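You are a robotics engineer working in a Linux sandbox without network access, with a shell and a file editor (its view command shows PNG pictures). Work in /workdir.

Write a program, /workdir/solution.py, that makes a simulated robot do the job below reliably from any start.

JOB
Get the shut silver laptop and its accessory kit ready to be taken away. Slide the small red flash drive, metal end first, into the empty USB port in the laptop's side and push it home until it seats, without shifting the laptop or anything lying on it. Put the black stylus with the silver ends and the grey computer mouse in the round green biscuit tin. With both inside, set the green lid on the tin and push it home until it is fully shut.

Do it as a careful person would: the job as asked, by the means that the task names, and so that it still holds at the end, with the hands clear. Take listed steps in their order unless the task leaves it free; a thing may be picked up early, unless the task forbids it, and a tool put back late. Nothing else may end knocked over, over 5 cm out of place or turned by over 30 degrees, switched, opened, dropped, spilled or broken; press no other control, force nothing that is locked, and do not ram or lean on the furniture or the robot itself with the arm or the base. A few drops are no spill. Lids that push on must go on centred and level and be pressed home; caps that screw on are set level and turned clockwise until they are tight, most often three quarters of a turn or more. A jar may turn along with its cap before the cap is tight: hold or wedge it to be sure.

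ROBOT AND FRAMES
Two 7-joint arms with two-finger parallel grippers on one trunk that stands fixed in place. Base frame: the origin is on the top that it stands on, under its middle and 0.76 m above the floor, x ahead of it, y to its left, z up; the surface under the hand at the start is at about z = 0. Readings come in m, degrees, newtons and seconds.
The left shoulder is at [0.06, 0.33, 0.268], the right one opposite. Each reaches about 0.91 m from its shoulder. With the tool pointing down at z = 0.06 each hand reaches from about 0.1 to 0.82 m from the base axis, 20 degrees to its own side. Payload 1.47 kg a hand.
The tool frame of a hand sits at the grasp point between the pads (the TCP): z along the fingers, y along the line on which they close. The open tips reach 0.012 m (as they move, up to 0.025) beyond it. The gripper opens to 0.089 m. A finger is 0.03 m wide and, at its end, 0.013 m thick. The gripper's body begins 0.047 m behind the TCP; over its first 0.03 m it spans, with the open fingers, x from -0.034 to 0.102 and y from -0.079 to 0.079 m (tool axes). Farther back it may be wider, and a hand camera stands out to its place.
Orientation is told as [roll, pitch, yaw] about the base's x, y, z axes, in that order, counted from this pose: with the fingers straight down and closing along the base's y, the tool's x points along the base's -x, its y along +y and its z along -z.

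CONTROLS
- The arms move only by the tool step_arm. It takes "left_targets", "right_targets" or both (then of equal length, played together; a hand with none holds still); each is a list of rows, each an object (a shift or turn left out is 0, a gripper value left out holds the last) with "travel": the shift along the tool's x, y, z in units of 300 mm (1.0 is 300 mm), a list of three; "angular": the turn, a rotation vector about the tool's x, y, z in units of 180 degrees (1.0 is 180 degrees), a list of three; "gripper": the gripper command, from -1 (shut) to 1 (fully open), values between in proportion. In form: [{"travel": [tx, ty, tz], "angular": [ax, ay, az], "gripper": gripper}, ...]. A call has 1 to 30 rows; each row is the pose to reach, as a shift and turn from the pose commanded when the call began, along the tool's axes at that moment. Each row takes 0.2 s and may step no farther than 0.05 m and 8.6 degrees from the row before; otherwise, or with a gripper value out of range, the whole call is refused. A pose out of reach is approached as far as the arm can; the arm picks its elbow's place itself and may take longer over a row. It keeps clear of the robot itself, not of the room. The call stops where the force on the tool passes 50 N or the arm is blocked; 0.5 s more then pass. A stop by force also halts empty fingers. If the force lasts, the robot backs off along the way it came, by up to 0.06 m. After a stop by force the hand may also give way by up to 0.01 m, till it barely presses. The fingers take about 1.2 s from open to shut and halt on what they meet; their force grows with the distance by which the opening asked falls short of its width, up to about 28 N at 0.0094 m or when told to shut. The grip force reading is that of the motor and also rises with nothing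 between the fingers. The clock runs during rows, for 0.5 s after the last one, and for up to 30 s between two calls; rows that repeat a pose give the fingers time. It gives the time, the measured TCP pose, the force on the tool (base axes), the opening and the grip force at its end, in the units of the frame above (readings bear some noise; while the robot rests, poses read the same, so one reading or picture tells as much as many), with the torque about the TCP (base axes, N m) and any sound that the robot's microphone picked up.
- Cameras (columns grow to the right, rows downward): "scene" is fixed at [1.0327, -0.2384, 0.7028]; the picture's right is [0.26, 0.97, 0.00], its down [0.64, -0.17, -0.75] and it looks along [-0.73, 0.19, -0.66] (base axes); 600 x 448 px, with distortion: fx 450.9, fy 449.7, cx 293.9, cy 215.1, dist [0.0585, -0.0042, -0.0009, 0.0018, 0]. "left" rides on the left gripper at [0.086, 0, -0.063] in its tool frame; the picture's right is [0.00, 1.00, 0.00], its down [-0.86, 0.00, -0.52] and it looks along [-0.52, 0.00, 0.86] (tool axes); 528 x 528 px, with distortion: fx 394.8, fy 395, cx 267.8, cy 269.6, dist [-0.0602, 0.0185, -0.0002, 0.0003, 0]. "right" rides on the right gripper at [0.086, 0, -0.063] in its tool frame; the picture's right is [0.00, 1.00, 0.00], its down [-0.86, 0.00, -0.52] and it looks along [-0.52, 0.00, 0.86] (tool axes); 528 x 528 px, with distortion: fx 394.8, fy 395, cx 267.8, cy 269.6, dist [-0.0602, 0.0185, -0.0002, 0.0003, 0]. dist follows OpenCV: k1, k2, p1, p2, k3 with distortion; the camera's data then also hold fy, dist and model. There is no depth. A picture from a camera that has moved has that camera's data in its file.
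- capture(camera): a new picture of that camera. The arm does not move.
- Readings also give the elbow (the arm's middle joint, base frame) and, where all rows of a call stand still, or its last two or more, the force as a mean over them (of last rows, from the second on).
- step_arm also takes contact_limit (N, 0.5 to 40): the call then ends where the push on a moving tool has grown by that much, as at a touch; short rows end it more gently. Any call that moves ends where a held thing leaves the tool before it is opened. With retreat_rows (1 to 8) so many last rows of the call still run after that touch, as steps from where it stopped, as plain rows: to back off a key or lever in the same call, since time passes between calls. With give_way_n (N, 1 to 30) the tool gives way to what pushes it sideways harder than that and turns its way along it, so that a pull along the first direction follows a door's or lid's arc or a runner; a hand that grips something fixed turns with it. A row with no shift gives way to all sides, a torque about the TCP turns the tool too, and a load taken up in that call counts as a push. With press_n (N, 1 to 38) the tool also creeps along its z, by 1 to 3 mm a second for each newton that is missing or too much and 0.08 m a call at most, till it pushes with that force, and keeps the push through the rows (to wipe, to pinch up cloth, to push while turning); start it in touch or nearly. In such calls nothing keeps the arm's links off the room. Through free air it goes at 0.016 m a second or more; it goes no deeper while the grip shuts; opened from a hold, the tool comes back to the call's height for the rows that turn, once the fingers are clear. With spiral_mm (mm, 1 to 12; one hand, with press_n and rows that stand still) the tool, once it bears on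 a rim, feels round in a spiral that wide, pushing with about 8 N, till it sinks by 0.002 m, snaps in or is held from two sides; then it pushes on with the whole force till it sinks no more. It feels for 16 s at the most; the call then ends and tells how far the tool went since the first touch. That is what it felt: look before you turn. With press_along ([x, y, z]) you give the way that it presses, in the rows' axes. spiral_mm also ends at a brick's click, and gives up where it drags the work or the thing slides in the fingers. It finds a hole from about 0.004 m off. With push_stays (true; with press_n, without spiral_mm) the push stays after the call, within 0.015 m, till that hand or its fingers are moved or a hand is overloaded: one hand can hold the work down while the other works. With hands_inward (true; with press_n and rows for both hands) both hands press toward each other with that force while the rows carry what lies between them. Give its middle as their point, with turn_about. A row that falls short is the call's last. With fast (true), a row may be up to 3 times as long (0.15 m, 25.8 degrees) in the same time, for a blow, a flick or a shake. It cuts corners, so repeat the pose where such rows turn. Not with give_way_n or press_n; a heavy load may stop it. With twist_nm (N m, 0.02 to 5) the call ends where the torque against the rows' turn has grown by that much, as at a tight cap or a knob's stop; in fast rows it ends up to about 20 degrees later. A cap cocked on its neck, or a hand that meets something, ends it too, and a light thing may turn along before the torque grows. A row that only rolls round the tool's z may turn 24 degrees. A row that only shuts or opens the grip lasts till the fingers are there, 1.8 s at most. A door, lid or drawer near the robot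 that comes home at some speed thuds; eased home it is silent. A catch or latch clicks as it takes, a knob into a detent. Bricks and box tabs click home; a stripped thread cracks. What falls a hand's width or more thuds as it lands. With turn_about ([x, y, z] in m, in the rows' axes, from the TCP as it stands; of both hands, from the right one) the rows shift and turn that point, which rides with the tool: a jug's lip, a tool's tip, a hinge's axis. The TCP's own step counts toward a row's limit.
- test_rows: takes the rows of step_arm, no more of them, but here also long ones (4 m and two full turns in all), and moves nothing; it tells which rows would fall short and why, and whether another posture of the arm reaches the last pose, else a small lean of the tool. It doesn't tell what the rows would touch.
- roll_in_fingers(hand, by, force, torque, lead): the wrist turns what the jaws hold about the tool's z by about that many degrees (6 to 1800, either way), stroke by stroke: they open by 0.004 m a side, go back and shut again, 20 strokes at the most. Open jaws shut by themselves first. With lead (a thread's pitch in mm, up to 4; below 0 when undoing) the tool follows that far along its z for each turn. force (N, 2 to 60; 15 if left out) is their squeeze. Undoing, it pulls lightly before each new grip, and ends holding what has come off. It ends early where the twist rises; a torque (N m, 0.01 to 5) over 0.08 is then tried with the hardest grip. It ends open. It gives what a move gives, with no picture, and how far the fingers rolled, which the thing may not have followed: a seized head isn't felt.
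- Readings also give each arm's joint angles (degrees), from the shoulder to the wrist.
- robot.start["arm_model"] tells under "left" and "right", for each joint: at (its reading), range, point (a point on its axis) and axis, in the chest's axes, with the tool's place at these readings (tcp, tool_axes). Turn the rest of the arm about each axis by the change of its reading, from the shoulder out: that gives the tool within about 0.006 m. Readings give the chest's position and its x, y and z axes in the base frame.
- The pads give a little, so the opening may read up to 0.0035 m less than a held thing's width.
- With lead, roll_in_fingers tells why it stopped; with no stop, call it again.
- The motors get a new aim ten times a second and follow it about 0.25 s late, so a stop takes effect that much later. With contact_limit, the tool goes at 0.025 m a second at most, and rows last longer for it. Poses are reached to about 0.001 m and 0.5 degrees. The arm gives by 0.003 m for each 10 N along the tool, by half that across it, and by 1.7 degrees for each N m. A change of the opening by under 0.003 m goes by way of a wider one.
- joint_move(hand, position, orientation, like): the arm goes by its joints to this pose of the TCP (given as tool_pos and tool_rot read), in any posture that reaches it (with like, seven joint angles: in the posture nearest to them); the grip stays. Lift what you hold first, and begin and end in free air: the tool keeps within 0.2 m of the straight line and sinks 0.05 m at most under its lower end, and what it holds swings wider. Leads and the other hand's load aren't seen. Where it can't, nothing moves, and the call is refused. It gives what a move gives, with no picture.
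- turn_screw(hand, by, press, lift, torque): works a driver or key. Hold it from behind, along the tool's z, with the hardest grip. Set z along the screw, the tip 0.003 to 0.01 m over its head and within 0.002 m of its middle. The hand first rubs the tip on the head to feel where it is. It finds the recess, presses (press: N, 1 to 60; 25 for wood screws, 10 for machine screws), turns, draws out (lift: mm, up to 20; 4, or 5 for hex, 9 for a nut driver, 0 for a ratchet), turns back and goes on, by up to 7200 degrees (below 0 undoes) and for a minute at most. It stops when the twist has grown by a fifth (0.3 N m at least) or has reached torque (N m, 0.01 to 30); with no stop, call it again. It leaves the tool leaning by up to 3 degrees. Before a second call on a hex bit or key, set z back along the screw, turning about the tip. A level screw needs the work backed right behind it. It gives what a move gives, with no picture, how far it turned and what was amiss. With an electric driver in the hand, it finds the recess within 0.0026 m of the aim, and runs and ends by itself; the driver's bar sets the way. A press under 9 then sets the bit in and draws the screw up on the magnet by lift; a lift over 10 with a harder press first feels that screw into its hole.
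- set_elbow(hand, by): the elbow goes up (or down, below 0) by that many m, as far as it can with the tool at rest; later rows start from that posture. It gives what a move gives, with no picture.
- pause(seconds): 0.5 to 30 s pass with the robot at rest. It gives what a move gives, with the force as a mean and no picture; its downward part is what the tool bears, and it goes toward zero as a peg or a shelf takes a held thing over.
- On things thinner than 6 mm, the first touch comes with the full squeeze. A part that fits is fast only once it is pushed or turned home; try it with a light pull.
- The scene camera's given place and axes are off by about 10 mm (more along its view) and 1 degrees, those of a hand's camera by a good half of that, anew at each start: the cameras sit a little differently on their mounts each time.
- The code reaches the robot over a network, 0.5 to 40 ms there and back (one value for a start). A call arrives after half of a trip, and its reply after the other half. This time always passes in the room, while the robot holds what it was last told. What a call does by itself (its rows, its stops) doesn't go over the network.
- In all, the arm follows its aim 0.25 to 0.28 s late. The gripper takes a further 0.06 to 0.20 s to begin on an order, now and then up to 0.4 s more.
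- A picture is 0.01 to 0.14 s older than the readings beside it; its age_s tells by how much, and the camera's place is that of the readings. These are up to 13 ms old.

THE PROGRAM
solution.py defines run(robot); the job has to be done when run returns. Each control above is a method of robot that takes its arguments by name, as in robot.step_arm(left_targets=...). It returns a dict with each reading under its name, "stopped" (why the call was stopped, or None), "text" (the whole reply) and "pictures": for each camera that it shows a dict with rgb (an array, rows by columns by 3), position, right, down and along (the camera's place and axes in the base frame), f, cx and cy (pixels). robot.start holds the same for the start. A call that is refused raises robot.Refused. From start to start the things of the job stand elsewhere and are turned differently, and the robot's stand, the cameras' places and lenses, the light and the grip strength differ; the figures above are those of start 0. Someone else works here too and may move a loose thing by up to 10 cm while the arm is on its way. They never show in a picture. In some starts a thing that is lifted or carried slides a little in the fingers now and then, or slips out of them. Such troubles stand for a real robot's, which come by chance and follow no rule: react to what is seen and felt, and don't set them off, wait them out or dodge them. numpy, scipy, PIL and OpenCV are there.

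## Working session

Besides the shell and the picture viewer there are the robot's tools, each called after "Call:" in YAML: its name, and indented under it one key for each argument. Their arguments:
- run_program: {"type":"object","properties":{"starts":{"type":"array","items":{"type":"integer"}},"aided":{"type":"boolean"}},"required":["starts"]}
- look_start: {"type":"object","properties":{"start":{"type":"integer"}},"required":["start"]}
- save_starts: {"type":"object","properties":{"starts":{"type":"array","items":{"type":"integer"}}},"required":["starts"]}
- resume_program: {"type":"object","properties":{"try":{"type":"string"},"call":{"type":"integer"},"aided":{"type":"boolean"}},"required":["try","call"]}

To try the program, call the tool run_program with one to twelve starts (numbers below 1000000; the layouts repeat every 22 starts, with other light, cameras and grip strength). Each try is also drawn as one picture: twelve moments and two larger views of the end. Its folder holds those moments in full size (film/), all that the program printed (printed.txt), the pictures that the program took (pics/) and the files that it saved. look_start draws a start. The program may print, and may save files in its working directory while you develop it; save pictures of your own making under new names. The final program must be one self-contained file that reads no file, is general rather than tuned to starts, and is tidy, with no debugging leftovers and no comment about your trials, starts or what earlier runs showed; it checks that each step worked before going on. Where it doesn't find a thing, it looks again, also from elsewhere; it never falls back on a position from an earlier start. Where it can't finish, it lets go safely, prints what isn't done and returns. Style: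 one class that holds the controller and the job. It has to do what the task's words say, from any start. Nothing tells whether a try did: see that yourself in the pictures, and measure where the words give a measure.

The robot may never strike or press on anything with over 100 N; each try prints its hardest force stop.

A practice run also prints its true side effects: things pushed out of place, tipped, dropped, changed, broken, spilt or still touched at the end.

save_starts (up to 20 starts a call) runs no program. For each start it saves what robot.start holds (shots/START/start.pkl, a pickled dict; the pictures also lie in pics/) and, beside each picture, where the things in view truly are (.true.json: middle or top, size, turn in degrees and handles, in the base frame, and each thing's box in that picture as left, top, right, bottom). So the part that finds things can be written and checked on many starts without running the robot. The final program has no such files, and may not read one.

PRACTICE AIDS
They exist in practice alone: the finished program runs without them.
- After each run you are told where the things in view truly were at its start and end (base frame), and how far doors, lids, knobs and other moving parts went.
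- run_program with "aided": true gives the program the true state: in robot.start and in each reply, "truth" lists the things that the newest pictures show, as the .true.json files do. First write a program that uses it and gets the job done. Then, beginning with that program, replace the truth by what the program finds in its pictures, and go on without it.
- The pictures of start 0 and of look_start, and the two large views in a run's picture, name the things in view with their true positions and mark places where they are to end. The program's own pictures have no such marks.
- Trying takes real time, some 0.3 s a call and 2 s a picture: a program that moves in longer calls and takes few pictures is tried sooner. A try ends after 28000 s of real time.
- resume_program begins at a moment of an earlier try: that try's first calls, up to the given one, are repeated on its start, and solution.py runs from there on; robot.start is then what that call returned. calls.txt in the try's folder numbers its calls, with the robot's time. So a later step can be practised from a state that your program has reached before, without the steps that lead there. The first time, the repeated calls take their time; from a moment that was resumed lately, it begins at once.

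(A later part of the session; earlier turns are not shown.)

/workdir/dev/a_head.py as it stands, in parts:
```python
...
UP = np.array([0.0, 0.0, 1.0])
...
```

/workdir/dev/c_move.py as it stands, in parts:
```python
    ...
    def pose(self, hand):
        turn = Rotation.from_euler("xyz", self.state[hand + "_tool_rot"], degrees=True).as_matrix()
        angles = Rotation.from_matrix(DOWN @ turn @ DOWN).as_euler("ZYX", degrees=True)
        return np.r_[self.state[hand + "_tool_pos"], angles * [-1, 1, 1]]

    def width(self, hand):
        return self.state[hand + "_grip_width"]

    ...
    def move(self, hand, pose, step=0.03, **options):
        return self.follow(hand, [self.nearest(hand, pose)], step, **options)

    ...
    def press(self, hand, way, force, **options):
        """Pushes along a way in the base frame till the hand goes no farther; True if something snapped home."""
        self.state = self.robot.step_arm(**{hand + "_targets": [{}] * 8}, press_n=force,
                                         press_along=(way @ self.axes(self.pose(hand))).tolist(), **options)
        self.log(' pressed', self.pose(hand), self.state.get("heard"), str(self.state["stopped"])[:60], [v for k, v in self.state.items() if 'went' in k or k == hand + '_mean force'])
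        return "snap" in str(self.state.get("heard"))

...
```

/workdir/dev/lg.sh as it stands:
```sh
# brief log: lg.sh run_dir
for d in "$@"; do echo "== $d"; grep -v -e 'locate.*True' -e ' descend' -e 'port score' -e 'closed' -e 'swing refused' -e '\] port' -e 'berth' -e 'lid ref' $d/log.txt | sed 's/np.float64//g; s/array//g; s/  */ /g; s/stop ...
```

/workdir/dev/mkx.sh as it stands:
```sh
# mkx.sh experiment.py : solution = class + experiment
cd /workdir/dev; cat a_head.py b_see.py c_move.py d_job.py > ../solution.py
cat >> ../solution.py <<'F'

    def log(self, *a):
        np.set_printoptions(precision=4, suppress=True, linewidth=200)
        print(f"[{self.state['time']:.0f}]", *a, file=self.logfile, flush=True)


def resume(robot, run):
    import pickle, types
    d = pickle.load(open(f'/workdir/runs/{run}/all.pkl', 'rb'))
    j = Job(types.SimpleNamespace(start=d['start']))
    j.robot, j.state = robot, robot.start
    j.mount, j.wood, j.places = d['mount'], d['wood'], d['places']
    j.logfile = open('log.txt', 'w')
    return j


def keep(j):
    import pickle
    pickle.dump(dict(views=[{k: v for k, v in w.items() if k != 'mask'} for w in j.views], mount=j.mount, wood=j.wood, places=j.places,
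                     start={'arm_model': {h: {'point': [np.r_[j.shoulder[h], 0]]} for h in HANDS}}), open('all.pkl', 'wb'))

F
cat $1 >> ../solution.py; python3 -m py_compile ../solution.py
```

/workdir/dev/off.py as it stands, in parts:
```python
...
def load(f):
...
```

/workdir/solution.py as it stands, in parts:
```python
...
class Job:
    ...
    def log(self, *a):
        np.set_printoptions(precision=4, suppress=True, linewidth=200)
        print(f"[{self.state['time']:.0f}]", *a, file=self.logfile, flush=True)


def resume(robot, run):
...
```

```bash
cd /workdir && cat dev/d_job.py; cat dev/z_dev.py
```

```text
    # ---------------------------------------------------------------- taking things

    def crowding(self, name, poses, width):
        """For each pose, how much of the hand lies where no view has shown the bare desk behind it."""
        place, hull = self.places[name], self.hull(width, 0.003)
        points = np.array([pose[:3] + hull @ self.axes(pose).T for pose in poses])
        points[..., 2] = np.maximum(points[..., 2], 0.003)
        along, across, height = np.moveaxis((points - [*place[:2], 0]) @ self.flat(place[2]).T, -1, 0)
        free = (height > 0.18) | (self.outside(SHAPES[name], along, across) < 0.004 + 0.3 * height)
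        for view in self.views:
            free |= self.tone(view, points, "wood") > 0.9
        return np.sum(~free * np.interp(height, (0.02, 0.06, 0.12), (3.0, 1.0, 0.1)), axis=1)

    def grasp(self, name, style):
        """The pose that takes a thing, at its present place, in a style of (shift, turn, pitch, roll)."""
        hold, place = HOLDS[name], self.places[name]
        shift, turn, pitch, roll = style
        pose = np.array([0, 0, 0, (0 if name == "lid" else place[2]) + turn, pitch, roll], float)
        sines = np.abs(np.sin(np.radians([pitch, roll])))
        height = hold.height + sines @ [0.015, hold.width / 2 + 0.013]
        inset = 0.01 if name in ("mouse", "lid") else 0.0
        axis = self.axes(pose)[:, 2]
        pose[:3] = self.spot(place, [shift, 0, height]) - axis * self.tip(hold.width) + axis * [1, 1, 0] * inset
        return pose

    def grasps(self, name, bound, failed):
        """Hands and styles for taking a thing to where it is bound, the best first and unlike those that failed."""
        hold = HOLDS[name]
        styles = list(product(hold.shifts, hold.turns, hold.pitches, hold.rolls))
        poses = [self.grasp(name, style) for style in styles]
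        hull, options = self.hull(hold.opening), []
        for style, pose, crowding in zip(styles, poses, self.crowding(name, poses, hold.opening)):
            room = np.maximum(*self.tin_gap(pose[:3] + hull @ self.axes(pose).T - [*self.places["tin"][:2], 0])).min()
            shift, turn, pitch, roll = style
            cost = (crowding / 12 + 500 * max(0.006 - room, 0) + 15 * abs(shift) + abs(roll) / 12
                    + abs(self.wrap(turn, 30 if name == "lid" else 180)) / 15 + abs(pitch - hold.pitches[0]) / 40
                    + sum(0.3 * (turn == other[1]) * (1 + (style == other)) for other in failed))
            options += [(cost + self.strain(hand, pose) + self.stretch(hand, bound), hand, style) for hand in HANDS]
            self.why = {**getattr(self, 'why', {}), style: (round(cost, 2), round(crowding, 1), round(room, 3))}  # DEV
        return [option[1:] for option in sorted(options)]

    def approach(self, name, grasps):
        """Hovers over the first grasp that its hand can go down to, and returns that hand and the grasp's style."""
        for hand, style in grasps[:150]:
            pose = self.grasp(name, style)
            self.park(HANDS[hand == "left"])
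            self.rise(hand)
            self.grip(hand, HOLDS[name].opening)
            if (self.reaches(hand, [pose], any_posture=True) and self.hover(hand, self.raised(pose, CRUISE))
                    and self.reaches(hand, [self.nearest(hand, pose)])):
                self.log('approach', name, hand, style, self.why[style], np.round(self.state[hand + "_joint angles"]))
                return hand, style
        raise RuntimeError(f"the {name} is out of reach")

    def stays(self, hand, name, style, slack, strictness):
        """Looks at a thing again; True if its grasp is still within some slack of where it was thought to be."""
        before = self.grasp(name, style)
        if not self.locate(name, [self.look(hand)], self.places[name], strictness):
            return False
        shift = self.grasp(name, style) - before
        self.log(' descend', name, 'shift', shift * [1000, 1000, 1000, 1, 1, 1])
        return np.linalg.norm(shift[:2]) < slack and abs(self.wrap(shift[3])) < 12

    def descend(self, hand, name, style):
        """Goes down to a grasp in two stages and looks after each, but for the lid, which by then fills the view."""
        return (self.move(hand, self.raised(self.grasp(name, style), LOW))
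                and self.stays(hand, name, style, 0.015, 1.0)
                and self.lower(hand, self.grasp(name, style)) < 0.003
                and (name == "lid" or self.stays(hand, name, style, 0.2 * HOLDS[name].opening, 0.7)))

    def holds(self, hand, name):
        return abs(self.width(hand) - HOLDS[name].width) < 0.002 + 0.12 * HOLDS[name].width

    def pick(self, name, bound):
        """Finds a thing and grips it where it lies."""
        failed = []
        for _ in range(7):
            self.find(name)
            hand, style = self.approach(name, self.grasps(name, bound, failed))
            if self.descend(hand, name, style):
                self.grip(hand, 0.0)
                self.log(' closed', name, self.width(hand), self.pose(hand))
                if self.holds(hand, name):
                    self.load = Load(hand, name, self.pose(hand))
                    return
                self.grip(hand, HOLDS[name].opening)
            failed.append(style)
            self.rise(hand)
        raise RuntimeError(f"the {name} could not be picked up")

    def let_go(self):
        """Opens the fingers a little, notes where the load is left and lifts the hand clear."""
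        (hand, name, taken), self.load = self.load, None
        pose = self.pose(hand)
        self.places[name] = np.r_[pose[:2], self.places[name][2] + pose[3] - taken[3]]
        self.grip(hand, self.width(hand) + 0.012)
        self.rise(hand)

    def set_down(self, back=True):
        """Sets the load down if it is still held, where it was taken or right under the hand, and lets go."""
        hand, name, taken = self.load
        self.log('set down', name, self.holds(hand, name), self.width(hand))
        if back and self.holds(hand, name):
            self.carry(hand, [taken])
        if self.holds(hand, name):
            self.lower(hand, self.raised(self.pose(hand), taken[2] - 0.001), 2.0)
        self.let_go()

    # ---------------------------------------------------------------- the flash drive

    def find_port(self):
        """Looks along the laptop's sides, the one nearer the drive first; a port's yaw points into the laptop."""
        laptop = self.places["laptop"]
        sides = [np.r_[self.spot(laptop, [sign * SHAPES["laptop"].length, 0, 0])[:2], laptop[2] + 90 * (1 + sign)]
                 for sign in (1, -1)]
        sides.sort(key=lambda side: np.linalg.norm(side[:2] - self.places["drive"][:2]))
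        for side, shift in product(sides, (0.0, -0.06, 0.06)):
            pose = np.r_[self.spot(side, [-0.05, shift, 0.115]), side[2], -20.0, 0]
            for hand in sorted(HANDS, key=lambda h: self.strain(h, pose)):
                if self.hover(hand, self.raised(pose, CRUISE)) and self.reaches(hand, [self.nearest(hand, pose)]):
                    self.grip(hand, OPEN)
                    self.move(hand, self.raised(pose, CARRY))
                    self.move(hand, pose, contact_limit=3.0)
                    port = self.port_in(self.look(hand), side, SHAPES["laptop"].width - 0.01)
                    self.log('port', port)
                    if port is not None:
                        return port
                    break
        raise RuntimeError("no empty port was found")

    def insert(self, port, slack):
        """Takes the drive to the port and pushes it home, unless it has slid by more than some slack on the way."""
        hand, name, taken = self.load
        front = (self.spot(self.places[name], [SHAPES[name].length, 0, SHAPES[name].high]) - taken[:3]) @ self.axes(taken)
        front[1] = 0.0
        first = self.drive_in_hand(self.look(hand), front)

        def before(gap):
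            tcp = self.spot(port, [front[0] - PLUG_LENGTH - gap, 0, taken[2] + PORT_HEIGHT - 0.0035])
            return np.r_[tcp, port[2], taken[4], 0]

        wait = before(0.016)
        near = np.linalg.norm(taken[:2] - wait[:2]) < 0.04 and abs(self.wrap(taken[3] - port[2])) < 20
        if not (self.carry(hand, [wait], wait[2] + 0.005 if near else CARRY) is not None
                and self.holds(hand, name) and self.lower(hand, wait) < 0.0025):
            return False
        view = self.look(hand)
        self.log('at port: slide', first * 1000, (self.drive_in_hand(view, front) - first) * 1000, self.pose(hand) - self.nearest(hand, wait))
        if np.nan_to_num(abs(self.drive_in_hand(view, front) - first), nan=0.0025) > slack:
            return False
        mouth = self.port_in(view, port, 0.005)
        port = port if mouth is None else mouth
        inward = self.flat(port[2])[0]
        self.move(hand, before(0.0025), 0.003, contact_limit=3.0)
        snapped = self.press(hand, inward, 7.0, spiral_mm=3.0)
        depth = (self.pose(hand) - before(0.0))[:3] @ inward
        self.log('depth', depth, mouth)
        if depth > PLUG_LENGTH - (0.004 if snapped else 0.0015):
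            self.places["plugged drive"] = np.r_[self.spot(port, [-SHAPES[name].length, 0, 0])[:2], port[2]]
            return True
        self.move(hand, np.r_[self.pose(hand)[:3] - inward * max(depth + 0.016, 0), self.pose(hand)[3:]], 0.004)
        return False

    def plug_in(self):
        for _ in range(2):
            port = self.find_port()
            for slack in (0.001, 0.0015, 0.002, 0.003):
                self.pick("drive", self.spot(port, [-0.033, 0, 0]))
                if self.insert(port, slack):
                    return self.let_go()
                self.set_down(back=False)
            self.find("laptop")
        raise RuntimeError("the drive would not seat in the port")

    # ---------------------------------------------------------------- the tin

    def clash(self, pose, body):
        """The cost of a pose over the tin's foot in room for the other thing: the stylus belongs at the wall."""
        points = (pose[:3] + body @ self.axes(pose).T) * [1, 1, 0]
        if self.load.name == "stylus":
            return -25 * np.linalg.norm(points, axis=1).min()
        along, across, _ = ((self.packed - points.mean(axis=0)) @ self.flat(pose[3]).T).T
        return 80 * (0.02 - self.outside(SHAPES["mouse"], along, across).min(initial=0.02))

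    def berths(self, body):
        """Poses that lay the load on the tin's floor with room for the hand, the best first."""
        hand, name, taken = self.load
        hull = np.r_[self.hull(self.width(hand) + 0.012), body]
        fits = []
        for pitch, roll in product({taken[4], np.clip(taken[4], -13, 13)}, (0, 12, -12) if name == "stylus" else {taken[5], 0}):
            points = hull @ self.axes([0, 0, 0, 0, pitch, roll]).T
            for along, across in product(np.arange(-0.05, 0.051, 0.005), repeat=2):
                tcp = np.array([along, across, TIN_FLOOR - points[:, 2].min()])
                radial, above = self.tin_gap(tcp + points)
                cramp = 100 * max(0.012 - np.maximum(-radial, above).min(), 0)
                fits.append((cramp + abs(pitch - taken[4]) / 25 + abs(roll - taken[5]) / 100, tcp, pitch, roll))
        least = min(fit[0] for fit in fits)
        options = []
        for yaw in taken[3] + np.arange(0.0, 360.0, 15.0):
            poses = [(cost, np.r_[tcp @ self.flat(yaw), yaw, pitch, roll]) for cost, tcp, pitch, roll in fits if cost < least + 0.6]
            cost, goal = min(((cost + self.clash(pose, body), pose) for cost, pose in poses), key=lambda pair: pair[0])
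            goal[:2] += self.places["tin"][:2]
            turn = abs(self.twist(hand, goal) - self.twist(hand, taken))
            options.append((cost + self.strain(hand, goal) + turn / 500, goal))
        self.log('berth', name, round(least, 2), min(options, key=lambda option: option[0]))
        return [option[1] for option in sorted(options, key=lambda option: option[0])]

    def lay_in(self):
        """Carries the load to the tin, makes sure where the tin is, and lowers it; True once it is on the floor."""
        hand, name, taken = self.load
        body = (self.spot(self.places[name], self.outline(SHAPES[name], 24)[0]) - taken[:3]) @ self.axes(taken)
        for _ in range(3):
            tin = self.places["tin"]
            goal = self.carry(hand, self.berths(body))
            if goal is None or not self.holds(hand, name):
                return False
            if not any(self.move(hand, self.raised(goal, height)) and self.locate("tin", [self.look(hand)], tin)
                       for height in (CARRY, CRUISE)):
                return False
            if np.linalg.norm(self.places["tin"][:2] - tin[:2]) < 0.004:
                self.move(hand, self.raised(goal, LOW))
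                if self.lower(hand, self.raised(goal, goal[2] - 0.001), 2.0) < 0.025:
                    self.log(' lowered', self.pose(hand)[2] - goal[2], self.width(hand))
                    return True
        return False

    def stow(self, name):
        for _ in range(5):
            self.pick(name, self.places["tin"])
            if self.lay_in():
                self.let_go()
            else:
                self.set_down()
            count = len(self.views)
            self.find("tin")
            if any(self.in_tin(name, view) for view in self.views[count:]):
                return
            over_tin = np.linalg.norm(self.places[name][:2] - self.places["tin"][:2]) < 0.08
            if over_tin and not self.locate(name, self.survey()):
                return
        raise RuntimeError(f"the {name} could not be put in the tin")

    def lid_pose(self, yaw, seat):
        """The pose at which the lid, as it sits in the hand, is level and fully home on the tin."""
        pose = np.r_[0.0, 0, 0, yaw, seat[3:]]
        pose[:3] = [*self.places["tin"][:2], SHAPES["shut lid"].high] - self.axes(pose) @ seat[:3]
        return pose

    def press_home(self, hand):
        """Opens the fingers, feels with their tips whether the lid has sunk in, and if so presses it shut."""
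        self.grip(hand, HOLDS["lid"].opening)
        pose = self.pose(hand)
        home = self.raised(pose, LID_RISE + LID_TOP - (self.hull(self.width(hand)) @ self.axes(pose)[2]).min())
        if self.lower(hand, home) > 0.005:
            self.log('lid is high', self.pose(hand)[2] - home[2])
            return False
        self.log('lid felt', self.pose(hand)[2] - home[2])
        snapped = self.press(hand, -UP, 16.0)
        self.log('lid pressed', self.pose(hand)[2] - home[2])
        return self.pose(hand)[2] - home[2] < (0.004 if snapped else 0.002)

    def set_lid(self):
        """Carries the lid to the tin, sets it on centred and level, and presses it home; True once it is shut."""
        hand, name, taken = self.load
        middle = ([*self.places[name][:2], SHAPES[name].high] - taken[:3]) @ self.axes(taken)
        seat = np.r_[middle * [1, 0, 1], taken[4:]]
        first = self.lid_in_hand(self.look(hand), seat)
        self.log('lid ref', seat * [1000, 1000, 1000, 1, 1])
        if first is not None and np.linalg.norm(first[:3] - seat[:3]) > 0.004:
            return False
        goals = [self.lid_pose(yaw, seat) for yaw in taken[3] + np.arange(0.0, 360.0, 15.0)]
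        goals.sort(key=lambda goal: self.strain(hand, goal) + abs(self.wrap(goal[3] - taken[3])) / 300)
        goal = self.carry(hand, goals, CARRY + 0.01)
        for spiral in (4.0, 7.0, 10.0):
            if goal is None or not self.holds(hand, name) or not self.move(hand, self.raised(goal, goal[2] + 0.04)):
                return False
            now = self.lid_in_hand(self.look(hand), seat)
            if now is not None:
                goal = self.lid_pose(goal[3], now if first is None else seat + now - first)
            self.move(hand, self.raised(goal, goal[2] + 0.025), 0.003, contact_limit=3.0)
            if self.lower(hand, goal) > 0.007 and self.holds(hand, name):
                self.log('lid on rim', self.pose(hand)[2] - goal[2])
                self.press(hand, -UP, 10.0, spiral_mm=spiral)
            self.log('lid lowered', self.pose(hand) - self.nearest(hand, goal), self.state.get("heard"))
            if self.press_home(hand):
                self.places["shut lid"] = self.places["tin"]
                return True
            self.move(hand, self.raised(self.pose(hand), self.pose(hand)[2] + 0.003))
            self.grip(hand, 0.0)
        return False

    def shut_tin(self):
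        for _ in range(4):
            self.pick("lid", self.places["tin"])
            if self.set_lid():
                return self.let_go()
            self.set_down()
            self.find("tin")
        raise RuntimeError("the lid would not shut")

    # ---------------------------------------------------------------- the job

    def prepare(self):
        views = self.survey()
        self.calibrate()
        for name in THINGS:
            if not self.locate(name, views):
                self.find(name)

    def review(self):
        """Looks from above at the lid and the drive, which must have stayed where they were put."""
        for name in ("shut lid", "plugged drive"):
            place = self.places[name]
            if not self.inspect(name) or np.linalg.norm(self.places[name][:2] - place[:2]) > 0.01:
                raise RuntimeError(f"the {name} is not seen in its place")
            self.log('review', name, (self.places[name] - place) * [1000, 1000, 1])

    def run(self):
        steps = [("find the things", self.prepare),
                 ("plug in the flash drive", self.plug_in),
                 ("put the stylus in the tin", lambda: self.stow("stylus")),
                 ("put the mouse in the tin", lambda: self.stow("mouse")),
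                 ("shut the tin", self.shut_tin),
                 ("confirm the result", self.review)]
        for number, (_, step) in enumerate(steps):
            try:
                step()
            except (RuntimeError, self.robot.Refused) as trouble:
                self.log('TROUBLE', trouble)
                print(f"Stopped because {trouble}. Not done: {', '.join(what for what, _ in steps[number:])}.")
                with suppress(self.robot.Refused):
                    if self.load:
                        self.set_down()
                    for hand in HANDS:
                        self.rise(hand)
                return
        print("The drive is plugged in, and the tin is shut with the stylus and the mouse inside.")

    def log(self, *a):
        np.set_printoptions(precision=4, suppress=True, linewidth=200)
        print(f"[{self.state['time']:.0f}]", *a, file=self.logfile, flush=True)


def run(robot):
    import pickle, traceback
    job = Job(robot)
    job.logfile = open('log.txt', 'w')
    try:
        job.run()
    except Exception:
        traceback.print_exc(file=job.logfile)
        print(traceback.format_exc()[-600:])
    job.logfile.close()
    pickle.dump(dict(views=[{k: v for k, v in w.items() if k != 'mask'} for w in job.views], mount=job.mount, wood=job.wood, places=job.places,
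                     start={k: v for k, v in robot.start.items() if k != 'pictures'}), open('all.pkl', 'wb'))
```

```bash
cd /workdir && cat dev/x1.py; ls runs | tail -20; sh dev/lg.sh runs/018_start68 | tail -50; for d in runs/019* runs/020* runs/021* runs/022*; do echo $d; cat $d/log.txt | cut -c1-200; done
```

```text
def run(robot):
    j = resume(robot, '018_start68'); h = 'left'
    j.log(j.pose(h), j.width(h))
    j.move(h, j.raised(j.pose(h), j.pose(h)[2] + 0.003)); j.grip(h, 0.0); j.log(j.pose(h), j.width(h), j.state.get('heard'))
    for f in (4, 8, 12, 16, 22):
        s = j.press(h, -UP, float(f))
        j.log(f, s, j.pose(h)[2])
        if s: return
    for r in (0.001, 0.002, 0.003):
        rows = [{"travel": [r * np.cos(a) / 0.3, r * np.sin(a) / 0.3, 0]} for a in np.linspace(0, 2 * np.pi, 12)] + [{}] * 2
        j.state = robot.step_arm(left_targets=rows, press_n=12.0)
        j.log('wiggle', r, j.pose(h), j.state.get('heard'), j.state['stopped'])
        if j.state.get('heard'): return
017_start45
017_start46
017_start48
017_start51
017_start53
017_start57
017_start61
017_start64
018_start66
018_start67
018_start68
018_start70
018_start73
018_start75
018_start79
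018_start83
019_start73
020_start73
021_start68
022_start68
[213] approach mouse left (0, 0, 12, 0) ((0.02), (0.2), (0.131)) [ 80. -2. 4. 115. 9. 58. -42.]
[241] stop left [ 0.2825 0.0676 0.0334 117.5 11.8 -0.2 ] TOUCH
[241] lowered -0.0003 0.0628
[254] in tin mouse 0.98 [ 0.003 -0.016 120. ]
[266] approach lid left (0, 210, 0, 0) ((0.0), (0.0), (0.15)) [-21. -50. 1. 150. 1. 81. 9.]
[284] lid fit [-23.384 -12.5309 22.9888 -8.679 0.3319] 27 0.3564
[288] stop left [ 0.2809 0.0829 0.1236 -149.7 0.4 -0.2 ] TOUCH
[290] stop left [ 0.2818 0.0827 0.1158 -149.8 -0.2 0.5 ] TOUCH
[290] lid lowered [ 0.0005 -0. 0.0014 0. -0.2 0.5 ] None
[293] stop left [ 0.2821 0.0826 0.1143 -149.8 -0.2 0.4 ] TOUCH
[293] lid felt 0.0032
[295] pressed [ 0.2828 0.0815 0.1135 -149.7 -0.1 0.5 ] None None [[-2.89, 2.35, 14.64]]
[295] lid pressed 0.0024
[300] lid fit [-23.0909 -12.4752 22.1345 -8.9117 0.2326] 27 0.2418
[304] stop left [ 0.2808 0.0828 0.1157 -149.8 -0.1 0.2 ] TOUCH
[304] lid lowered [-0.0005 0.0001 0.0013 -0. -0.1 0.2 ] None
[307] stop left [ 0.2813 0.0822 0.1139 -149.8 -0.1 0.1 ] TOUCH
[307] lid felt 0.0031
[310] pressed [ 0.282 0.0815 0.1136 -149.8 0. 0.2 ] None None [[-3.12, 1.86, 14.78]]
[310] lid pressed 0.0028
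[317] stop left [ 0.2817 0.0832 0.1288 -149.7 -0.1 -0.3 ] TOUCH
[320] stop left [ 0.2807 0.0829 0.1165 -149.7 0. 0.2 ] TOUCH
[320] lid lowered [-0.0006 0.0002 0.0021 0.1 0. 0.2 ] None
[323] stop left [ 0.2823 0.0819 0.114 -150.2 0. 0.2 ] TOUCH
[323] lid felt 0.0032
[325] pressed [ 0.2827 0.0811 0.1137 -150.2 0.1 0.3 ] None None [[-3.32, 3.23, 14.88]]
[325] lid pressed 0.0029
[328] set down lid True 0.021
[339] stop left [ 0.2816 0.4091 0.0435 -150. 0. 0. ] TOUCH
[360] approach lid left (0, 210, 0, 0) ((0.0), (0.0), (0.146)) [-20. -51. 0. 150. 0. 81. 10.]
[378] lid fit [-23.4493 -12.6305 23.3273 -8.7488 0.3244] 27 0.3426
[383] stop left [ 0.2793 0.0828 0.1171 -149.7 0.1 0.2 ] TOUCH
[383] lid lowered [ 0.0001 -0.0006 0.0013 0. -0.2 0.1 ] None
[386] stop left [ 0.2796 0.0825 0.1142 -149.7 0.1 0.2 ] TOUCH
[386] lid felt 0.0034
[389] pressed [ 0.2803 0.0819 0.1137 -149.7 0.1 0.3 ] None None [[-4.19, 2.28, 15.22]]
[389] lid pressed 0.0029
[393] lid fit [-22.9379 -14.7224 21.5031 -9.0717 0.5513] 25 0.1691
[398] lid lowered [ 0.0003 -0.0003 0.0006 0. 0.1 0. ] None
[401] stop left [ 0.2797 0.0837 0.1142 -149.7 0.4 0.1 ] TOUCH
[401] lid felt 0.0033
[403] pressed [ 0.2803 0.0827 0.1133 -149.8 0.3 0.3 ] None None [[-4.8, 2.96, 15.24]]
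[403] lid pressed 0.0024
[412] lid lowered [ 0.0001 -0.0004 0. 0. 0. 0.2 ] None
[415] stop left [ 0.2795 0.0833 0.114 -149.7 0.5 -0.1 ] TOUCH
[415] lid felt 0.0031
[417] pressed [ 0.2801 0.0827 0.1123 -149.7 0.4 0.1 ] snap None [[-2.4, 3.24, 14.84]]
[417] lid pressed 0.0014
[428] review shut lid [-2.203 -0.5508 0.0001]
[438] review plugged drive [-0.039 -0.187 -0.6221]
runs/019_start73
[287] closed [   0.2334    0.3616    0.0462 -180.      -12.       -0.1   ] 0.021 [-0.3, 0.3, 0.6] [-0.03, 0.04, -0.11]
[287]   lid fit [  3.6275  -0.5174  30.3841 -11.8126  -0.0587] 47 0.07637559722443478
[290] 1cm [   0.2326    0.3616    0.0548 -180.      -12.       -0.1   ] 0.021 [0.3, -0.4, -1.4] [0.0, -0.05, -0.01]
[290]   lid fit [  3.7047   0.4185  30.2398 -11.7002  -0.3333] 45 0.06744871513059068
[292] 0.10 [   0.2331    0.3621    0.1029 -180.      -12.       -0.1   ] 0.021 [0.5, 0.4, -1.1] [0.03, -0.03, -0.02]
[294] 0.175 [   0.2341    0.3602    0.1734 -180.      -12.       -0.1   ] 0.021 [0.6, 0.3, -2.2] [0.0, -0.02, -0.04]
[301] wait [   0.2341    0.3601    0.1734 -180.      -12.       -0.1   ] 0.021 [-0.8, -0.2, -1.1] [0.02, 0.0, 0.02]
[307] wait [   0.2341    0.3601    0.1734 -180.      -12.       -0.1   ] 0.021 [0.1, -0.8, -1.2] [0.01, 0.02, 0.0]
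[309] way [   0.2645    0.3209    0.1738 -179.9     -12.1       0.1   ] 0.021 [0.3, 0.1, -1.8] [0.01, -0.03, 0.01]
[312] way [   0.2857    0.2071    0.1751 -179.9     -12.1       0.1   ] 0.021 [-0.6, -0.7, -1.1] [-0.03, 0.01, -0.03]
[314] way [   0.2433    0.0746    0.1763 -180.      -12.       -0.1   ] 0.021 [0.7, 0.3, -1.8] [0.0, 0.0, 0.0]
runs/020_start73
[287] closed [   0.2334    0.3616    0.0462 -180.      -12.       -0.1   ] 0.021 [-0.4, 0.6, 1.1] [0.16, 0.02, 0.15]
[287]   lid fit [  3.5404  -0.0164  30.4181 -11.693   -0.161 ] 40 0.06840412097761964
[289] 1cm [   0.2332    0.3618    0.0536 -180.      -12.       -0.1   ] 0.021 [0.8, -0.1, -0.5] [0.01, -0.02, -0.01]
[289]   lid fit [  2.8777  -0.4687  30.7078 -11.7074  -0.0087] 44 0.07323433953806299
[291] out [   0.2622    0.3615    0.0616 -180.      -12.       -0.1   ] 0.021 [0.4, 0.5, -1.8] [-0.01, 0.01, -0.01]
[291]   lid fit [  3.067   -1.4105  30.6832 -11.8449   0.1387] 48 0.06047667619660492
[294] 0.10 [   0.2631    0.3608    0.0995 -180.      -12.       -0.1   ] 0.021 [-0.8, -0.1, -1.0] [0.02, 0.01, -0.04]
[294]   lid fit [  3.3208  -0.3562  30.3124 -12.0089  -0.0747] 35 0.04599010495457536
[296] 0.175 [   0.2645    0.3619    0.1747 -180.      -12.       -0.1   ] 0.021 [-0.7, -0.1, -2.0] [-0.03, -0.01, 0.0]
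[296]   lid fit [  3.547   -0.4575  30.7715 -11.8279  -0.0571] 35 0.06596101008823207
[301]   stop left [   0.2305    0.3611    0.1762 -179.9     -11.9      -0.1   ] stopped in row 18 (left hand): the force on the tool changed by as much as was asked; the  None
[301] probe 0.175 [   0.2305    0.3611    0.1762 -179.9     -11.9      -0.1   ]
[307]   stop left [   0.2304    0.3619    0.1403 -180.      -12.       -0.1   ] stopped in row 18 (left hand): the force on the tool changed by as much as was asked; the  None
[307] probe 0.14 [   0.2304    0.3619    0.1403 -180.      -12.       -0.1   ]
[312]   stop left [   0.2411    0.3628    0.1095 -180.      -12.       -0.1   ] stopped in row 14 (left hand): the force on the tool changed by as much as was asked; the  None
[312] probe 0.11 [   0.2411    0.3628    0.1095 -180.      -12.       -0.1   ]
[317]   stop left [   0.241     0.3619    0.0811 -179.9     -12.       -0.1   ] stopped in row 13 (left hand): the force on the tool changed by as much as was asked; the  None
[317] probe 0.08 [   0.241     0.3619    0.0811 -179.9     -12.       -0.1   ]
[319] after [   0.2623    0.3614    0.0792 -180.      -12.       -0.1   ] 0.021 [0.2, -0.4, -1.8] [0.01, 0.01, -0.01]
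[319]   lid fit [  3.6157  -0.5992  30.3994 -12.1111   0.0382] 36 0.07620263218314444
runs/021_start68
[290] [   0.2825    0.083     0.1142 -149.6      -0.2       0.2   ] 0.0456
[292]  pressed [   0.2832    0.0823    0.1138 -149.5      -0.1       0.2   ] None None [[-1.3, 1.38, 7.79]]
[292] 8 False 0.1138
[294]  pressed [   0.2833    0.082     0.1136 -149.5      -0.1       0.3   ] None None [[-1.95, 2.22, 11.91]]
[294] 12 False 0.1136
[296]  pressed [   0.2835    0.0818    0.1135 -149.5      -0.1       0.4   ] None None [[-2.68, 2.98, 14.9]]
[296] 15 False 0.1135
[298]  pressed [   0.2836    0.0819    0.1135 -149.5      -0.1       0.3   ] None None [[-3.65, 2.97, 17.81]]
[298] 18 False 0.1135
[300]  pressed [   0.2838    0.0816    0.1133 -149.5      -0.1       0.5   ] None None [[-4.47, 3.58, 20.87]]
[300] 21 False 0.1133
[302]  pressed [   0.284     0.0814    0.1132 -149.5      -0.1       0.6   ] None None [[-5.07, 3.29, 23.63]]
[302] 24 False 0.1132
[304]  pressed [   0.2841    0.0809    0.113  -149.5      -0.1       0.8   ] None None [[-6.57, 4.63, 27.69]]
[304] 28 False 0.113
[307]  pressed [   0.2842    0.0808    0.113  -149.5       0.        0.8   ] None None [[-6.89, 5.51, 31.52]]
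[307] 32 False 0.113
runs/022_start68
[290] [   0.2825    0.083     0.1142 -149.6      -0.2       0.2   ] 0.0456
[292] [   0.2828    0.0828    0.1162 -149.6      -0.2       0.2   ] 0.0208 None
[294]  pressed [   0.2828    0.0828    0.1162 -149.6      -0.2       0.2   ] None None [[-1.33, 1.21, 4.06]]
[294] 4 False 0.1162
[296]  pressed [   0.2829    0.0827    0.1161 -149.6      -0.2       0.2   ] None None [[-2.93, 2.66, 7.85]]
[296] 8 False 0.1161
[298]  pressed [   0.283     0.0826    0.1161 -149.5      -0.2       0.2   ] None None [[-4.42, 3.96, 11.99]]
[298] 12 False 0.1161
[300]  pressed [   0.2832    0.0824    0.1161 -149.5      -0.2       0.3   ] None None [[-6.17, 5.47, 16.34]]
[300] 16 False 0.1161
[303]  pressed [   0.2834    0.0822    0.1161 -149.6      -0.2       0.2   ] None None [[-8.12, 5.24, 22.0]]
[303] 22 False 0.1161
[306] wiggle 0.001 [   0.2835    0.0822    0.1161 -149.6      -0.2       0.2   ] None None
[309] wiggle 0.002 [   0.2836    0.0821    0.1159 -149.6      -0.2       0.    ] None None
[313] wiggle 0.003 [   0.2848    0.0815    0.1158 -149.7      -0.1      -0.1   ] None None
```

```bash
cd /workdir && tail -45 runs/018_start68/calls.txt | cut -c1-220; ls runs/018_start68; cat start0/pics/*.true.json 2>/dev/null | head -5; ls shots | head -30
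```

```text
221 372.1 s test_rows
222 376.7 s step_arm
223 377.4 s step_arm
224 378.4 s pause
225 378.4 s capture
226 380.1 s step_arm
227 381.3 s step_arm
228 383.2 s step_arm
229 384.9 s step_arm
230 386.5 s step_arm
231 388.6 s step_arm
232 389.3 s step_arm
233 391.4 s step_arm
234 392.4 s step_arm
235 393.4 s pause
236 393.4 s capture
237 394.8 s step_arm
238 396.1 s step_arm
239 397.8 s step_arm
240 399.3 s step_arm
241 400.6 s step_arm
242 402.7 s step_arm
243 403.4 s step_arm
244 405.5 s step_arm
245 406.4 s step_arm
246 407.4 s pause
247 407.5 s capture
248 408.8 s step_arm
249 410.0 s step_arm
250 411.7 s step_arm
251 413.5 s step_arm
252 414.7 s step_arm
253 416.9 s step_arm
254 418.9 s step_arm
255 420.7 s step_arm
256 421.6 s step_arm
257 424.1 s joint_move
258 427.0 s joint_move
259 428.1 s pause
260 428.1 s capture
261 431.4 s joint_move
262 434.9 s joint_move
263 437.4 s step_arm
264 438.4 s pause
265 438.4 s capture
all.pkl
calls.txt
film
film.png
log.txt
pics
printed.txt
solution.py
0
1
10
11
12
13
14
15
16
17
18
19
2
20
21
3
4
5
6
7
8
9
```

```bash
cd /workdir && python3 - <<'E'
import json,glob
f=sorted(glob.glob('shots/2/pics/*scene*.true.json'))[0]
d=json.load(open(f))
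for t in (d if isinstance(d,list) else d.get('things',d)):
    print(t)
E
grep -h -e 'lid lowered' -e 'lid felt' -e 'pressed' -e 'lid on rim' -e 'lid is high' runs/017_*/log.txt runs/018_*/log.txt | grep -v '\[[0-9][0-9]\]' | wc -l
for d in runs/018_*; do echo $d; awk '/approach lid/{f=1} f' $d/log.txt | grep -e 'lid lowered' -e 'lid felt' -e 'pressed' -e 'on rim' -e 'is high' -e 'stop' -e 'lid fit'| sed 's/stopped in row [0-9]* ([a-z]* hand): //; s/the force on the tool changed by as much as was asked.*; the/TOUCH/; s/  */ /g; s/\(\.[0-9]\{4\}\)[0-9]*/\1/g' | cut -c1-130 | head -14; done
```

```text
{'name': 'stylus', 'centre': [0.438, -0.164, 0.005], 'size': [0.122, 0.014, 0.009], 'yaw': 97.0, 'tilt': 3, 'foot_top_z': [0.0, 0.01], 'box': [145, 275, 194, 286]}
{'name': 'tin', 'top': [0.281, 0.082, 0.004], 'size': [0.143, 0.143], 'yaw': -87.0}
{'name': 'computer mouse', 'centre': [0.087, -0.175, 0.019], 'size': [0.063, 0.112, 0.038], 'yaw': 151.0, 'tilt': 0, 'foot_top_z': [0.0, 0.038], 'box': [207, 159, 239, 186]}
{'name': 'biscuit tin', 'centre': [0.281, 0.082, 0.043], 'size': [0.196, 0.196, 0.085], 'yaw': -87.0, 'tilt': 0, 'foot_top_z': [0.0, 0.085], 'box': [244, 202, 328, 288]}
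{'name': 'kitchen scale tare button', 'centre': [0.503, 0.235, 0.06], 'handles': [[0.503, 0.235, 0.062]], 'moves': 'slides', 'axis': [0.03, 0.0, -1.0], 'now': -0.0, 'shut_open': [0.0, 0.002], 'box': [319, 342, 328, 351]}
{'name': 'memory card', 'centre': [0.342, -0.215, 0.001], 'size': [0.024, 0.002, 0.032], 'yaw': -20.0, 'tilt': 90, 'foot_top_z': [0.0, 0.002], 'box': [162, 236, 177, 249]}
{'name': 'flash drive', 'centre': [0.486, -0.02, 0.004], 'size': [0.015, 0.007, 0.052], 'yaw': -90.0, 'tilt': 90, 'foot_top_z': [0.0, 0.007], 'box': [209, 303, 224, 326]}
{'name': 'mug', 'centre': [0.48, -0.31, 0.053], 'size': [0.116, 0.078, 0.095], 'yaw': 115.0, 'tilt': 0, 'foot_top_z': [0.006, 0.101], 'handles': [[0.457, -0.261, 0.061]], 'box': [62, 244, 124, 293]}
{'name': 'kitchen scale', 'centre': [0.589, 0.29, 0.053], 'size': [0.17, 0.22, 0.018], 'yaw': -90.0, 'tilt': 2, 'foot_top_z': [0.04, 0.066], 'box': [281, 334, 393, 450]}
{'name': 'stylus stand', 'centre': [0.575, -0.21, 0.025], 'size': [0.048, 0.048, 0.05], 'yaw': -90.0, 'tilt': 0, 'foot_top_z': [0.0, 0.05], 'box': [109, 314, 134, 338]}
{'name': 'stylus', 'centre': [0.262, -0.31, 0.005], 'size': [0.122, 0.014, 0.009], 'yaw': -82.0, 'tilt': 3, 'foot_top_z': [0.0, 0.01], 'box': [130, 204, 173, 213]}
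{'name': 'laptop lid', 'centre': [0.548, 0.25, 0.014], 'handles': [[0.436, 0.24, 0.01]], 'moves': 'turns', 'axis': [-0.09, 1.0, 0.0], 'pivot': [0.66, 0.26, 0.009], 'now': -0.0, 'shut_open': [0.0, 105.0], 'box': [232, 312, 408, 450]}
{'name': 'lid', 'centre': [0.28, 0.41, 0.017], 'size': [0.202, 0.202, 0.034], 'yaw': -90.0, 'tilt': 0, 'foot_top_z': [0.0, 0.034], 'handles': [[0.28, 0.41, 0.029]], 'box': [376, 249, 465, 330]}
{'name': 'notebook', 'centre': [0.59, 0.29, 0.037], 'size': [0.155, 0.21, 0.013], 'yaw': 0.0, 'tilt': 2, 'foot_top_z': [0.028, 0.047], 'box': [274, 349, 400, 450]}
{'name': 'coaster', 'centre': [0.488, -0.326, 0.003], 'size': [0.1, 0.1, 0.006], 'yaw': -90.0, 'tilt': 0, 'foot_top_z': [0.0, 0.006], 'box': [76, 262, 120, 299]}
{'name': 'pencil', 'centre': [0.669, -0.244, 0.089], 'size': [0.172, 0.008, 0.008], 'yaw': -9.0, 'tilt': 83, 'foot_top_z': [0.004, 0.175], 'box': [46, 327, 80, 370]}
91
runs/018_start66
[309] lid fit [-0.9916 0.5501 30.8337 0.0016 0.1431] 86 0.0389
[315] lid fit [-0.8977 0.2237 30.6349 -0.1879 0.1875] 86 0.0570
[320] stop left [ 0.2936 -0.0852 0.1181 149.6 -0.2 0. ] TOUCH c None
[320] lid lowered [ 0.0005 -0.001 0.0015 -0.4 0.0895 -0.1444] None
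[323] stop left [ 0.2936 -0.0852 0.1141 149.6 -0.2 0. ] TOUCH c None
[323] lid felt 0.0033
[326] pressed [ 0.2936 -0.0862 0.1136 149.6 -0.1 0.3 ] None None [[-3.64, 6.34, 15.13]]
[326] lid pressed 0.0028
[330] lid fit [-3.412 0.2108 28.5488 -0.2358 -0.0564] 91 0.0587
[333] stop left [ 0.2944 -0.0851 0.1259 149.7 -0.3 -0.2 ] TOUCH c None
[334] stop left [ 0.2945 -0.0853 0.1256 149.7 -0.3 -0.2 ] TOUCH c None
[334] lid on rim 0.0111
[339] pressed [ 0.2923 -0.084 0.1148 149.5 -0.9 -0.1 ] snap it sank and bears again, or is [[-0.37, 1.29, 5.33], [-0.0028, 0.0019,
[339] lid lowered [-0.0031 0.0014 0.0003 -0.5 -0.5626 -0.0005] snap
runs/018_start67
[338] lid fit [-0.8544 0.192 29.8139 -0.1487 -0.0452] 54 0.0503
[343] lid fit [ 0.0141 0.0996 30.0499 0.7963 0.0492] 54 0.0742
[348] lid lowered [ 0.0002 -0.0004 0.0023 -0. -0.0449 0.1056] None
[351] stop left [ 0.1902 -0.1247 0.1142 150. 0.8 0.1 ] TOUCH c None
[351] lid felt 0.0031
[353] pressed [ 0.1899 -0.1255 0.1122 150. 0.8 0.4 ] snap None [[-1.19, 4.28, 14.48]]
[353] lid pressed 0.0011
runs/018_start68
[284] lid fit [-23.384 -12.5309 22.9888 -8.679 0.3319] 27 0.3564
[288] stop left [ 0.2809 0.0829 0.1236 -149.7 0.4 -0.2 ] TOUCH c None
[290] stop left [ 0.2818 0.0827 0.1158 -149.8 -0.2 0.5 ] TOUCH c None
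[290] lid lowered [ 0.0005 -0. 0.0014 0. -0.2 0.5 ] None
[293] stop left [ 0.2821 0.0826 0.1143 -149.8 -0.2 0.4 ] TOUCH c None
[293] lid felt 0.0032
[295] pressed [ 0.2828 0.0815 0.1135 -149.7 -0.1 0.5 ] None None [[-2.89, 2.35, 14.64]]
[295] lid pressed 0.0024
[300] lid fit [-23.0909 -12.4752 22.1345 -8.9117 0.2326] 27 0.2418
[304] stop left [ 0.2808 0.0828 0.1157 -149.8 -0.1 0.2 ] TOUCH c None
[304] lid lowered [-0.0005 0.0001 0.0013 -0. -0.1 0.2 ] None
[307] stop left [ 0.2813 0.0822 0.1139 -149.8 -0.1 0.1 ] TOUCH c None
[307] lid felt 0.0031
[310] pressed [ 0.282 0.0815 0.1136 -149.8 0. 0.2 ] None None [[-3.12, 1.86, 14.78]]
runs/018_start70
[390] lid fit [-0.1297 7.0322 46.3492 5.3753 -6.4862] 36 0.0371
[392] stop left [ 0.2079 -0.0067 0.1446 -179.7 0.2 -0.8 ] TOUCH c None
[394] stop left [ 0.2088 -0.0077 0.1217 -179.7 0.2 -0.3 ] TOUCH c None
[396] stop left [ 0.2084 -0.0077 0.1189 179.9 0.2 -0.2 ] TOUCH c snap
[396] lid lowered [-0.0001 -0.0002 0.0034 -0.3 0. -0. ] snap
[399] stop left [ 0.2085 -0.0082 0.1141 179.9 0.2 0.5 ] TOUCH c None
[399] lid felt 0.0031
[401] pressed [ 0.2089 -0.01 0.1115 179.9 0.2 0.5 ] None None [[-2.64, 2.48, 13.97]]
[401] lid pressed 0.0005
runs/018_start73
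[286] lid fit [ 3.394 -0.1497 30.3728 -11.9134 -0.0311] 48 0.0576
[293] stop left [ 0.2429 0.0774 0.1554 179.9 -12.1 0.1 ] TOUCH c None
[294] stop left [ 0.2431 0.0768 0.1544 179.9 -12.1 0.1 ] TOUCH c None
[294] lid on rim 0.0372
[298] pressed [ 0.2484 0.0774 0.1305 -179.9 -12.3 0.1 ] None it sank and bears again, or is [[2.28, 0.65, 2.97], [0.0036, 0.0008, 
[298] lid lowered [ 0.006 -0.0008 0.0133 0.2 -0.2 0.1 ] None
[301] stop left [ 0.2483 0.0774 0.1232 -179.9 -12.3 0.1 ] TOUCH c None
[302] stop left [ 0.2485 0.0771 0.1232 -179.9 -12.3 0.1 ] TOUCH c None
[302] lid is high 0.0098
[307] lid fit [ 1.151 -0.0944 30.9705 -5.8411 0.8634] 61 0.0569
[311] stop left [ 0.2426 0.0771 0.1253 179.9 -6. 0.8 ] TOUCH c None
[312] stop left [ 0.2426 0.0771 0.1253 179.9 -6. 0.9 ] TOUCH c None
[312] lid on rim 0.0075
[317] pressed [ 0.2389 0.0769 0.117 -179.7 -6.1 2.8 ] snap it sank and bears again, or is [[-1.39, 1.34, 5.7], [-0.0038, -0.0005, 
runs/018_start75
[326] lid fit [ 2.8115 0.939 32.1055 -11.3429 -0.0876] 53 0.0651
[334] stop left [ 0.2086 0.0609 0.1518 180. -11.2 0. ] TOUCH c None
[335] stop left [ 0.2081 0.0612 0.1508 -180. -11.1 -0.1 ] TOUCH c None
[335] lid on rim 0.0325
[339] pressed [ 0.2141 0.062 0.1302 179.9 -11.9 -0.3 ] None it sank and bears again, or is [[2.43, 0.62, 3.8], [0.0048, 0.0009, -0
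[339] lid lowered [ 0.0066 0.0008 0.012 -0.1 -0.3 -0.3 ] None
[343] stop left [ 0.2134 0.0619 0.1229 179.9 -11.9 -0.3 ] TOUCH c None
[344] stop left [ 0.2136 0.0617 0.1229 179.9 -11.9 -0.3 ] TOUCH c None
[344] lid is high 0.0095
[349] lid fit [ 0.7636 1.0688 31.0176 -5.0656 -0.1284] 61 0.0469
[353] stop left [ 0.2056 0.061 0.1245 -179.9 -5.3 -0.1 ] TOUCH c None
[354] stop left [ 0.2056 0.061 0.1245 -179.9 -5.2 -0.1 ] TOUCH c None
[354] lid on rim 0.0073
[359] pressed [ 0.2029 0.0605 0.1164 179.9 -5.2 -0.8 ] snap it sank and bears again, or is [[-1.95, 0.77, 5.7], [-0.0029, -0.0006,
runs/018_start79
[297] lid fit [-0.7868 -0.7629 28.9166 -0.0547 0.4869] 41 0.0246
[303] lid fit [-4.3757 17.0496 38.3812 4.7236 -4.6889] 44 0.1254
[308] stop left [ 0.3077 0.2093 0.1163 -150. -0.1 0. ] TOUCH c None
[308] lid lowered [ 0.0012 -0.0001 0.0016 0. -0.1 0. ] None
[311] stop left [ 0.308 0.2096 0.114 -150. -0.1 0. ] TOUCH c None
[311] lid felt 0.0033
[313] pressed [ 0.3089 0.2088 0.1134 -149.9 -0.1 0.2 ] None None [[-6.48, 0.99, 15.34]]
[313] lid pressed 0.0027
[318] lid fit [-5.2646 12.7781 37.337 5.1875 -3.1742] 48 0.1466
[321] stop left [ 0.3064 0.2081 0.1279 -149.8 0.2 -0.1 ] TOUCH c None
[322] stop left [ 0.3065 0.2083 0.1279 -149.8 0.3 -0.1 ] TOUCH c None
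[322] lid on rim 0.0132
[324] pressed [ 0.3067 0.2092 0.1146 -149.8 -0.2 -0.2 ] snap it sank and bears again, or is [[-0.58, 1.98, 2.87], [-0.0001, 0.0005
[324] lid lowered [ 0.0002 -0.0002 -0.0001 0.2 -0.2 -0.2 ] snap
runs/018_start83
[284] lid fit [ -5.3833 -1.509 33.0693 -12.7997 0.5294] 46 0.0756
[292] stop left [ 0.2356 0.4623 0.0461 -150. -11.6 -0.1 ] TOUCH c None
[330] lid fit [ -3.3266 -1.0284 34.0328 -12.7254 0.4103] 47 0.0915
[338] stop left [ 0.2368 0.4623 0.0478 -150.1 -11.9 0. ] TOUCH c None
[377] lid fit [ -4.5782 -0.684 32.9665 -12.9181 -0.1269] 45 0.0731
[386] stop left [ 0.2372 0.4614 0.0465 -150.4 -11.8 -0.4 ] TOUCH c None
[426] lid fit [ -3.9403 -0.3015 33.1342 -13.1755 0.3542] 46 0.0612
[435] stop left [ 0.2366 0.4618 0.0464 -150.3 -12.1 0.1 ] TOUCH c None
```

```bash
cd /workdir && cat > dev/x1.py <<'E'
def tr(j, h):
    r = j.robot.capture(camera='scene')
    j.log('   truth', [(t['name'], t.get('centre'), t.get('tilt'), t.get('foot_top_z')) for t in r['truth'] if t['name'] in ('lid', 'biscuit tin')])


def run(robot):
    j = resume(robot, '018_start68'); h = 'left'
    p = j.pose(h); j.log(p, j.width(h)); tr(j, h)
    for k in range(2):
        j.move(h, p + [0, 0, 0.006, 0, 0, 0])
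        if j.press(h, -UP, 14.0 + 8 * k): return tr(j, h)
    tr(j, h)
    j.move(h, p + [0, 0, 0.008, 0, 0, 0])
    j.move(h, p + [0, 0, -0.004, 0, 0, 0], 0.02); j.log('plain', j.pose(h), j.state.get('heard'), j.state[h + '_ft_force']); tr(j, h)
    if j.state.get('heard'): return
    for dx, dy in ((1, 0), (0, 1), (-1, 0), (0, -1), (1.5, 1.5), (-1.5, 1.5), (-1.5, -1.5), (1.5, -1.5)):
        j.move(h, j.pose(h) + [0, 0, 0.006, 0, 0, 0])
        j.move(h, p + [dx / 1000, dy / 1000, 0.005, 0, 0, 0]); j.log('at', dx, dy, j.pose(h))
        s = j.press(h, -UP, 14.0); tr(j, h)
        if s: return
E
sh dev/mkx.sh x1.py
```

```text
(no output)
```

Call:
resume_program:
  try: "018_start68"
  call: 166
  aided: true

```text
start 68: the program ran to its end; ended at 289 s after 4 calls; force stops 0; side effects: tin/cap is still touched; picture: runs/023_start68/film.png
truly, at the start (base frame, m): stylus middle [0.438, -0.164, 0.005], turned 97.0 degrees; tin top [0.281, 0.082, 0.004], turned -87.0 degrees; computer mouse middle [0.087, -0.175, 0.019], turned 151.0 degrees; biscuit tin middle [0.281, 0.082, 0.043], turned -87.0 degrees; mug middle [0.48, -0.31, 0.053], turned 115.0 degrees; memory card middle [0.342, -0.215, 0.001], turned -20.0 degrees; stylus stand middle [0.575, -0.21, 0.025], turned -90.0 degrees; pencil middle [0.669, -0.244, 0.089], turned -9.0 degrees; flash drive middle [0.486, -0.02, 0.004], turned -90.0 degrees; coaster middle [0.487, -0.326, 0.003], turned -90.0 degrees; pen middle [0.683, -0.272, 0.075], turned 49.0 degrees; kitchen scale tare button middle [0.503, 0.235, 0.06], slid to -0.0 (shut 0.0, open 0.002); marker pen middle [0.697, -0.233, 0.072], turned 37.0 degrees; pen middle [0.719, -0.228, 0.075], turned -132.0 degrees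; stylus middle [0.262, -0.31, 0.005], turned -82.0 degrees; pen middle [0.709, -0.276, 0.075], turned 111.0 degrees
truly, at the end (base frame, m): stylus middle [0.305, 0.119, 0.01], turned 125.0 degrees; tin top [0.281, 0.082, 0.004], turned -87.0 degrees; biscuit tin middle [0.281, 0.082, 0.043], turned -87.0 degrees; lid middle [0.281, 0.082, 0.088], turned -90.0 degrees; kitchen scale tare button middle [0.503, 0.235, 0.06], slid to -0.0 (shut 0.0, open 0.002); memory card middle [0.342, -0.215, 0.001], turned -20.0 degrees; laptop lid middle [0.548, 0.25, 0.014], turned to -0.0 degrees (shut 0.0, open 105.0); laptop middle [0.55, 0.25, 0.007], turned -85.0 degrees; memory card middle [0.625, 0.098, 0.009], turned 5.0 degrees; kitchen scale middle [0.589, 0.29, 0.053], turned -90.0 degrees; notebook middle [0.59, 0.29, 0.037], turned 0.0 degrees; notebook middle [0.59, 0.29, 0.025], turned 0.0 degrees; flash drive middle [0.654, 0.082, 0.009], turned 5.0 degrees; stylus middle [0.262, -0.31, 0.005], turned -82.0 degrees; stylus stand middle [0.575, -0.21, 0.025], turned -90.0 degrees
truly, parts that move: kitchen scale tare button slides from 0 (shut) to 2 (open) mm: -0 at the start, -0 to -0 on the way, -0 at the end; laptop lid turns from 0 (shut) to 105 (open) degrees: -0 at the start, -0 to -0 on the way, -0 at the end
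```

```bash
cd /workdir && cat runs/023*/log.txt | cut -c1-200
```

```text
[286] [   0.282     0.0834    0.1159 -149.6      -0.2       0.2   ] 0.0208
[286]    truth [('biscuit tin', [0.281, 0.082, 0.043], 0, [0.0, 0.085]), ('lid', [0.281, 0.082, 0.089], 0, [0.072, 0.106])]
[289]  pressed [   0.2828    0.0827    0.1147 -149.6      -0.2       0.2   ] snap None [[-4.7, 2.04, 10.95]]
[289]    truth [('biscuit tin', [0.281, 0.082, 0.043], 0, [0.0, 0.085]), ('lid', [0.281, 0.082, 0.088], 0, [0.071, 0.105])]
```

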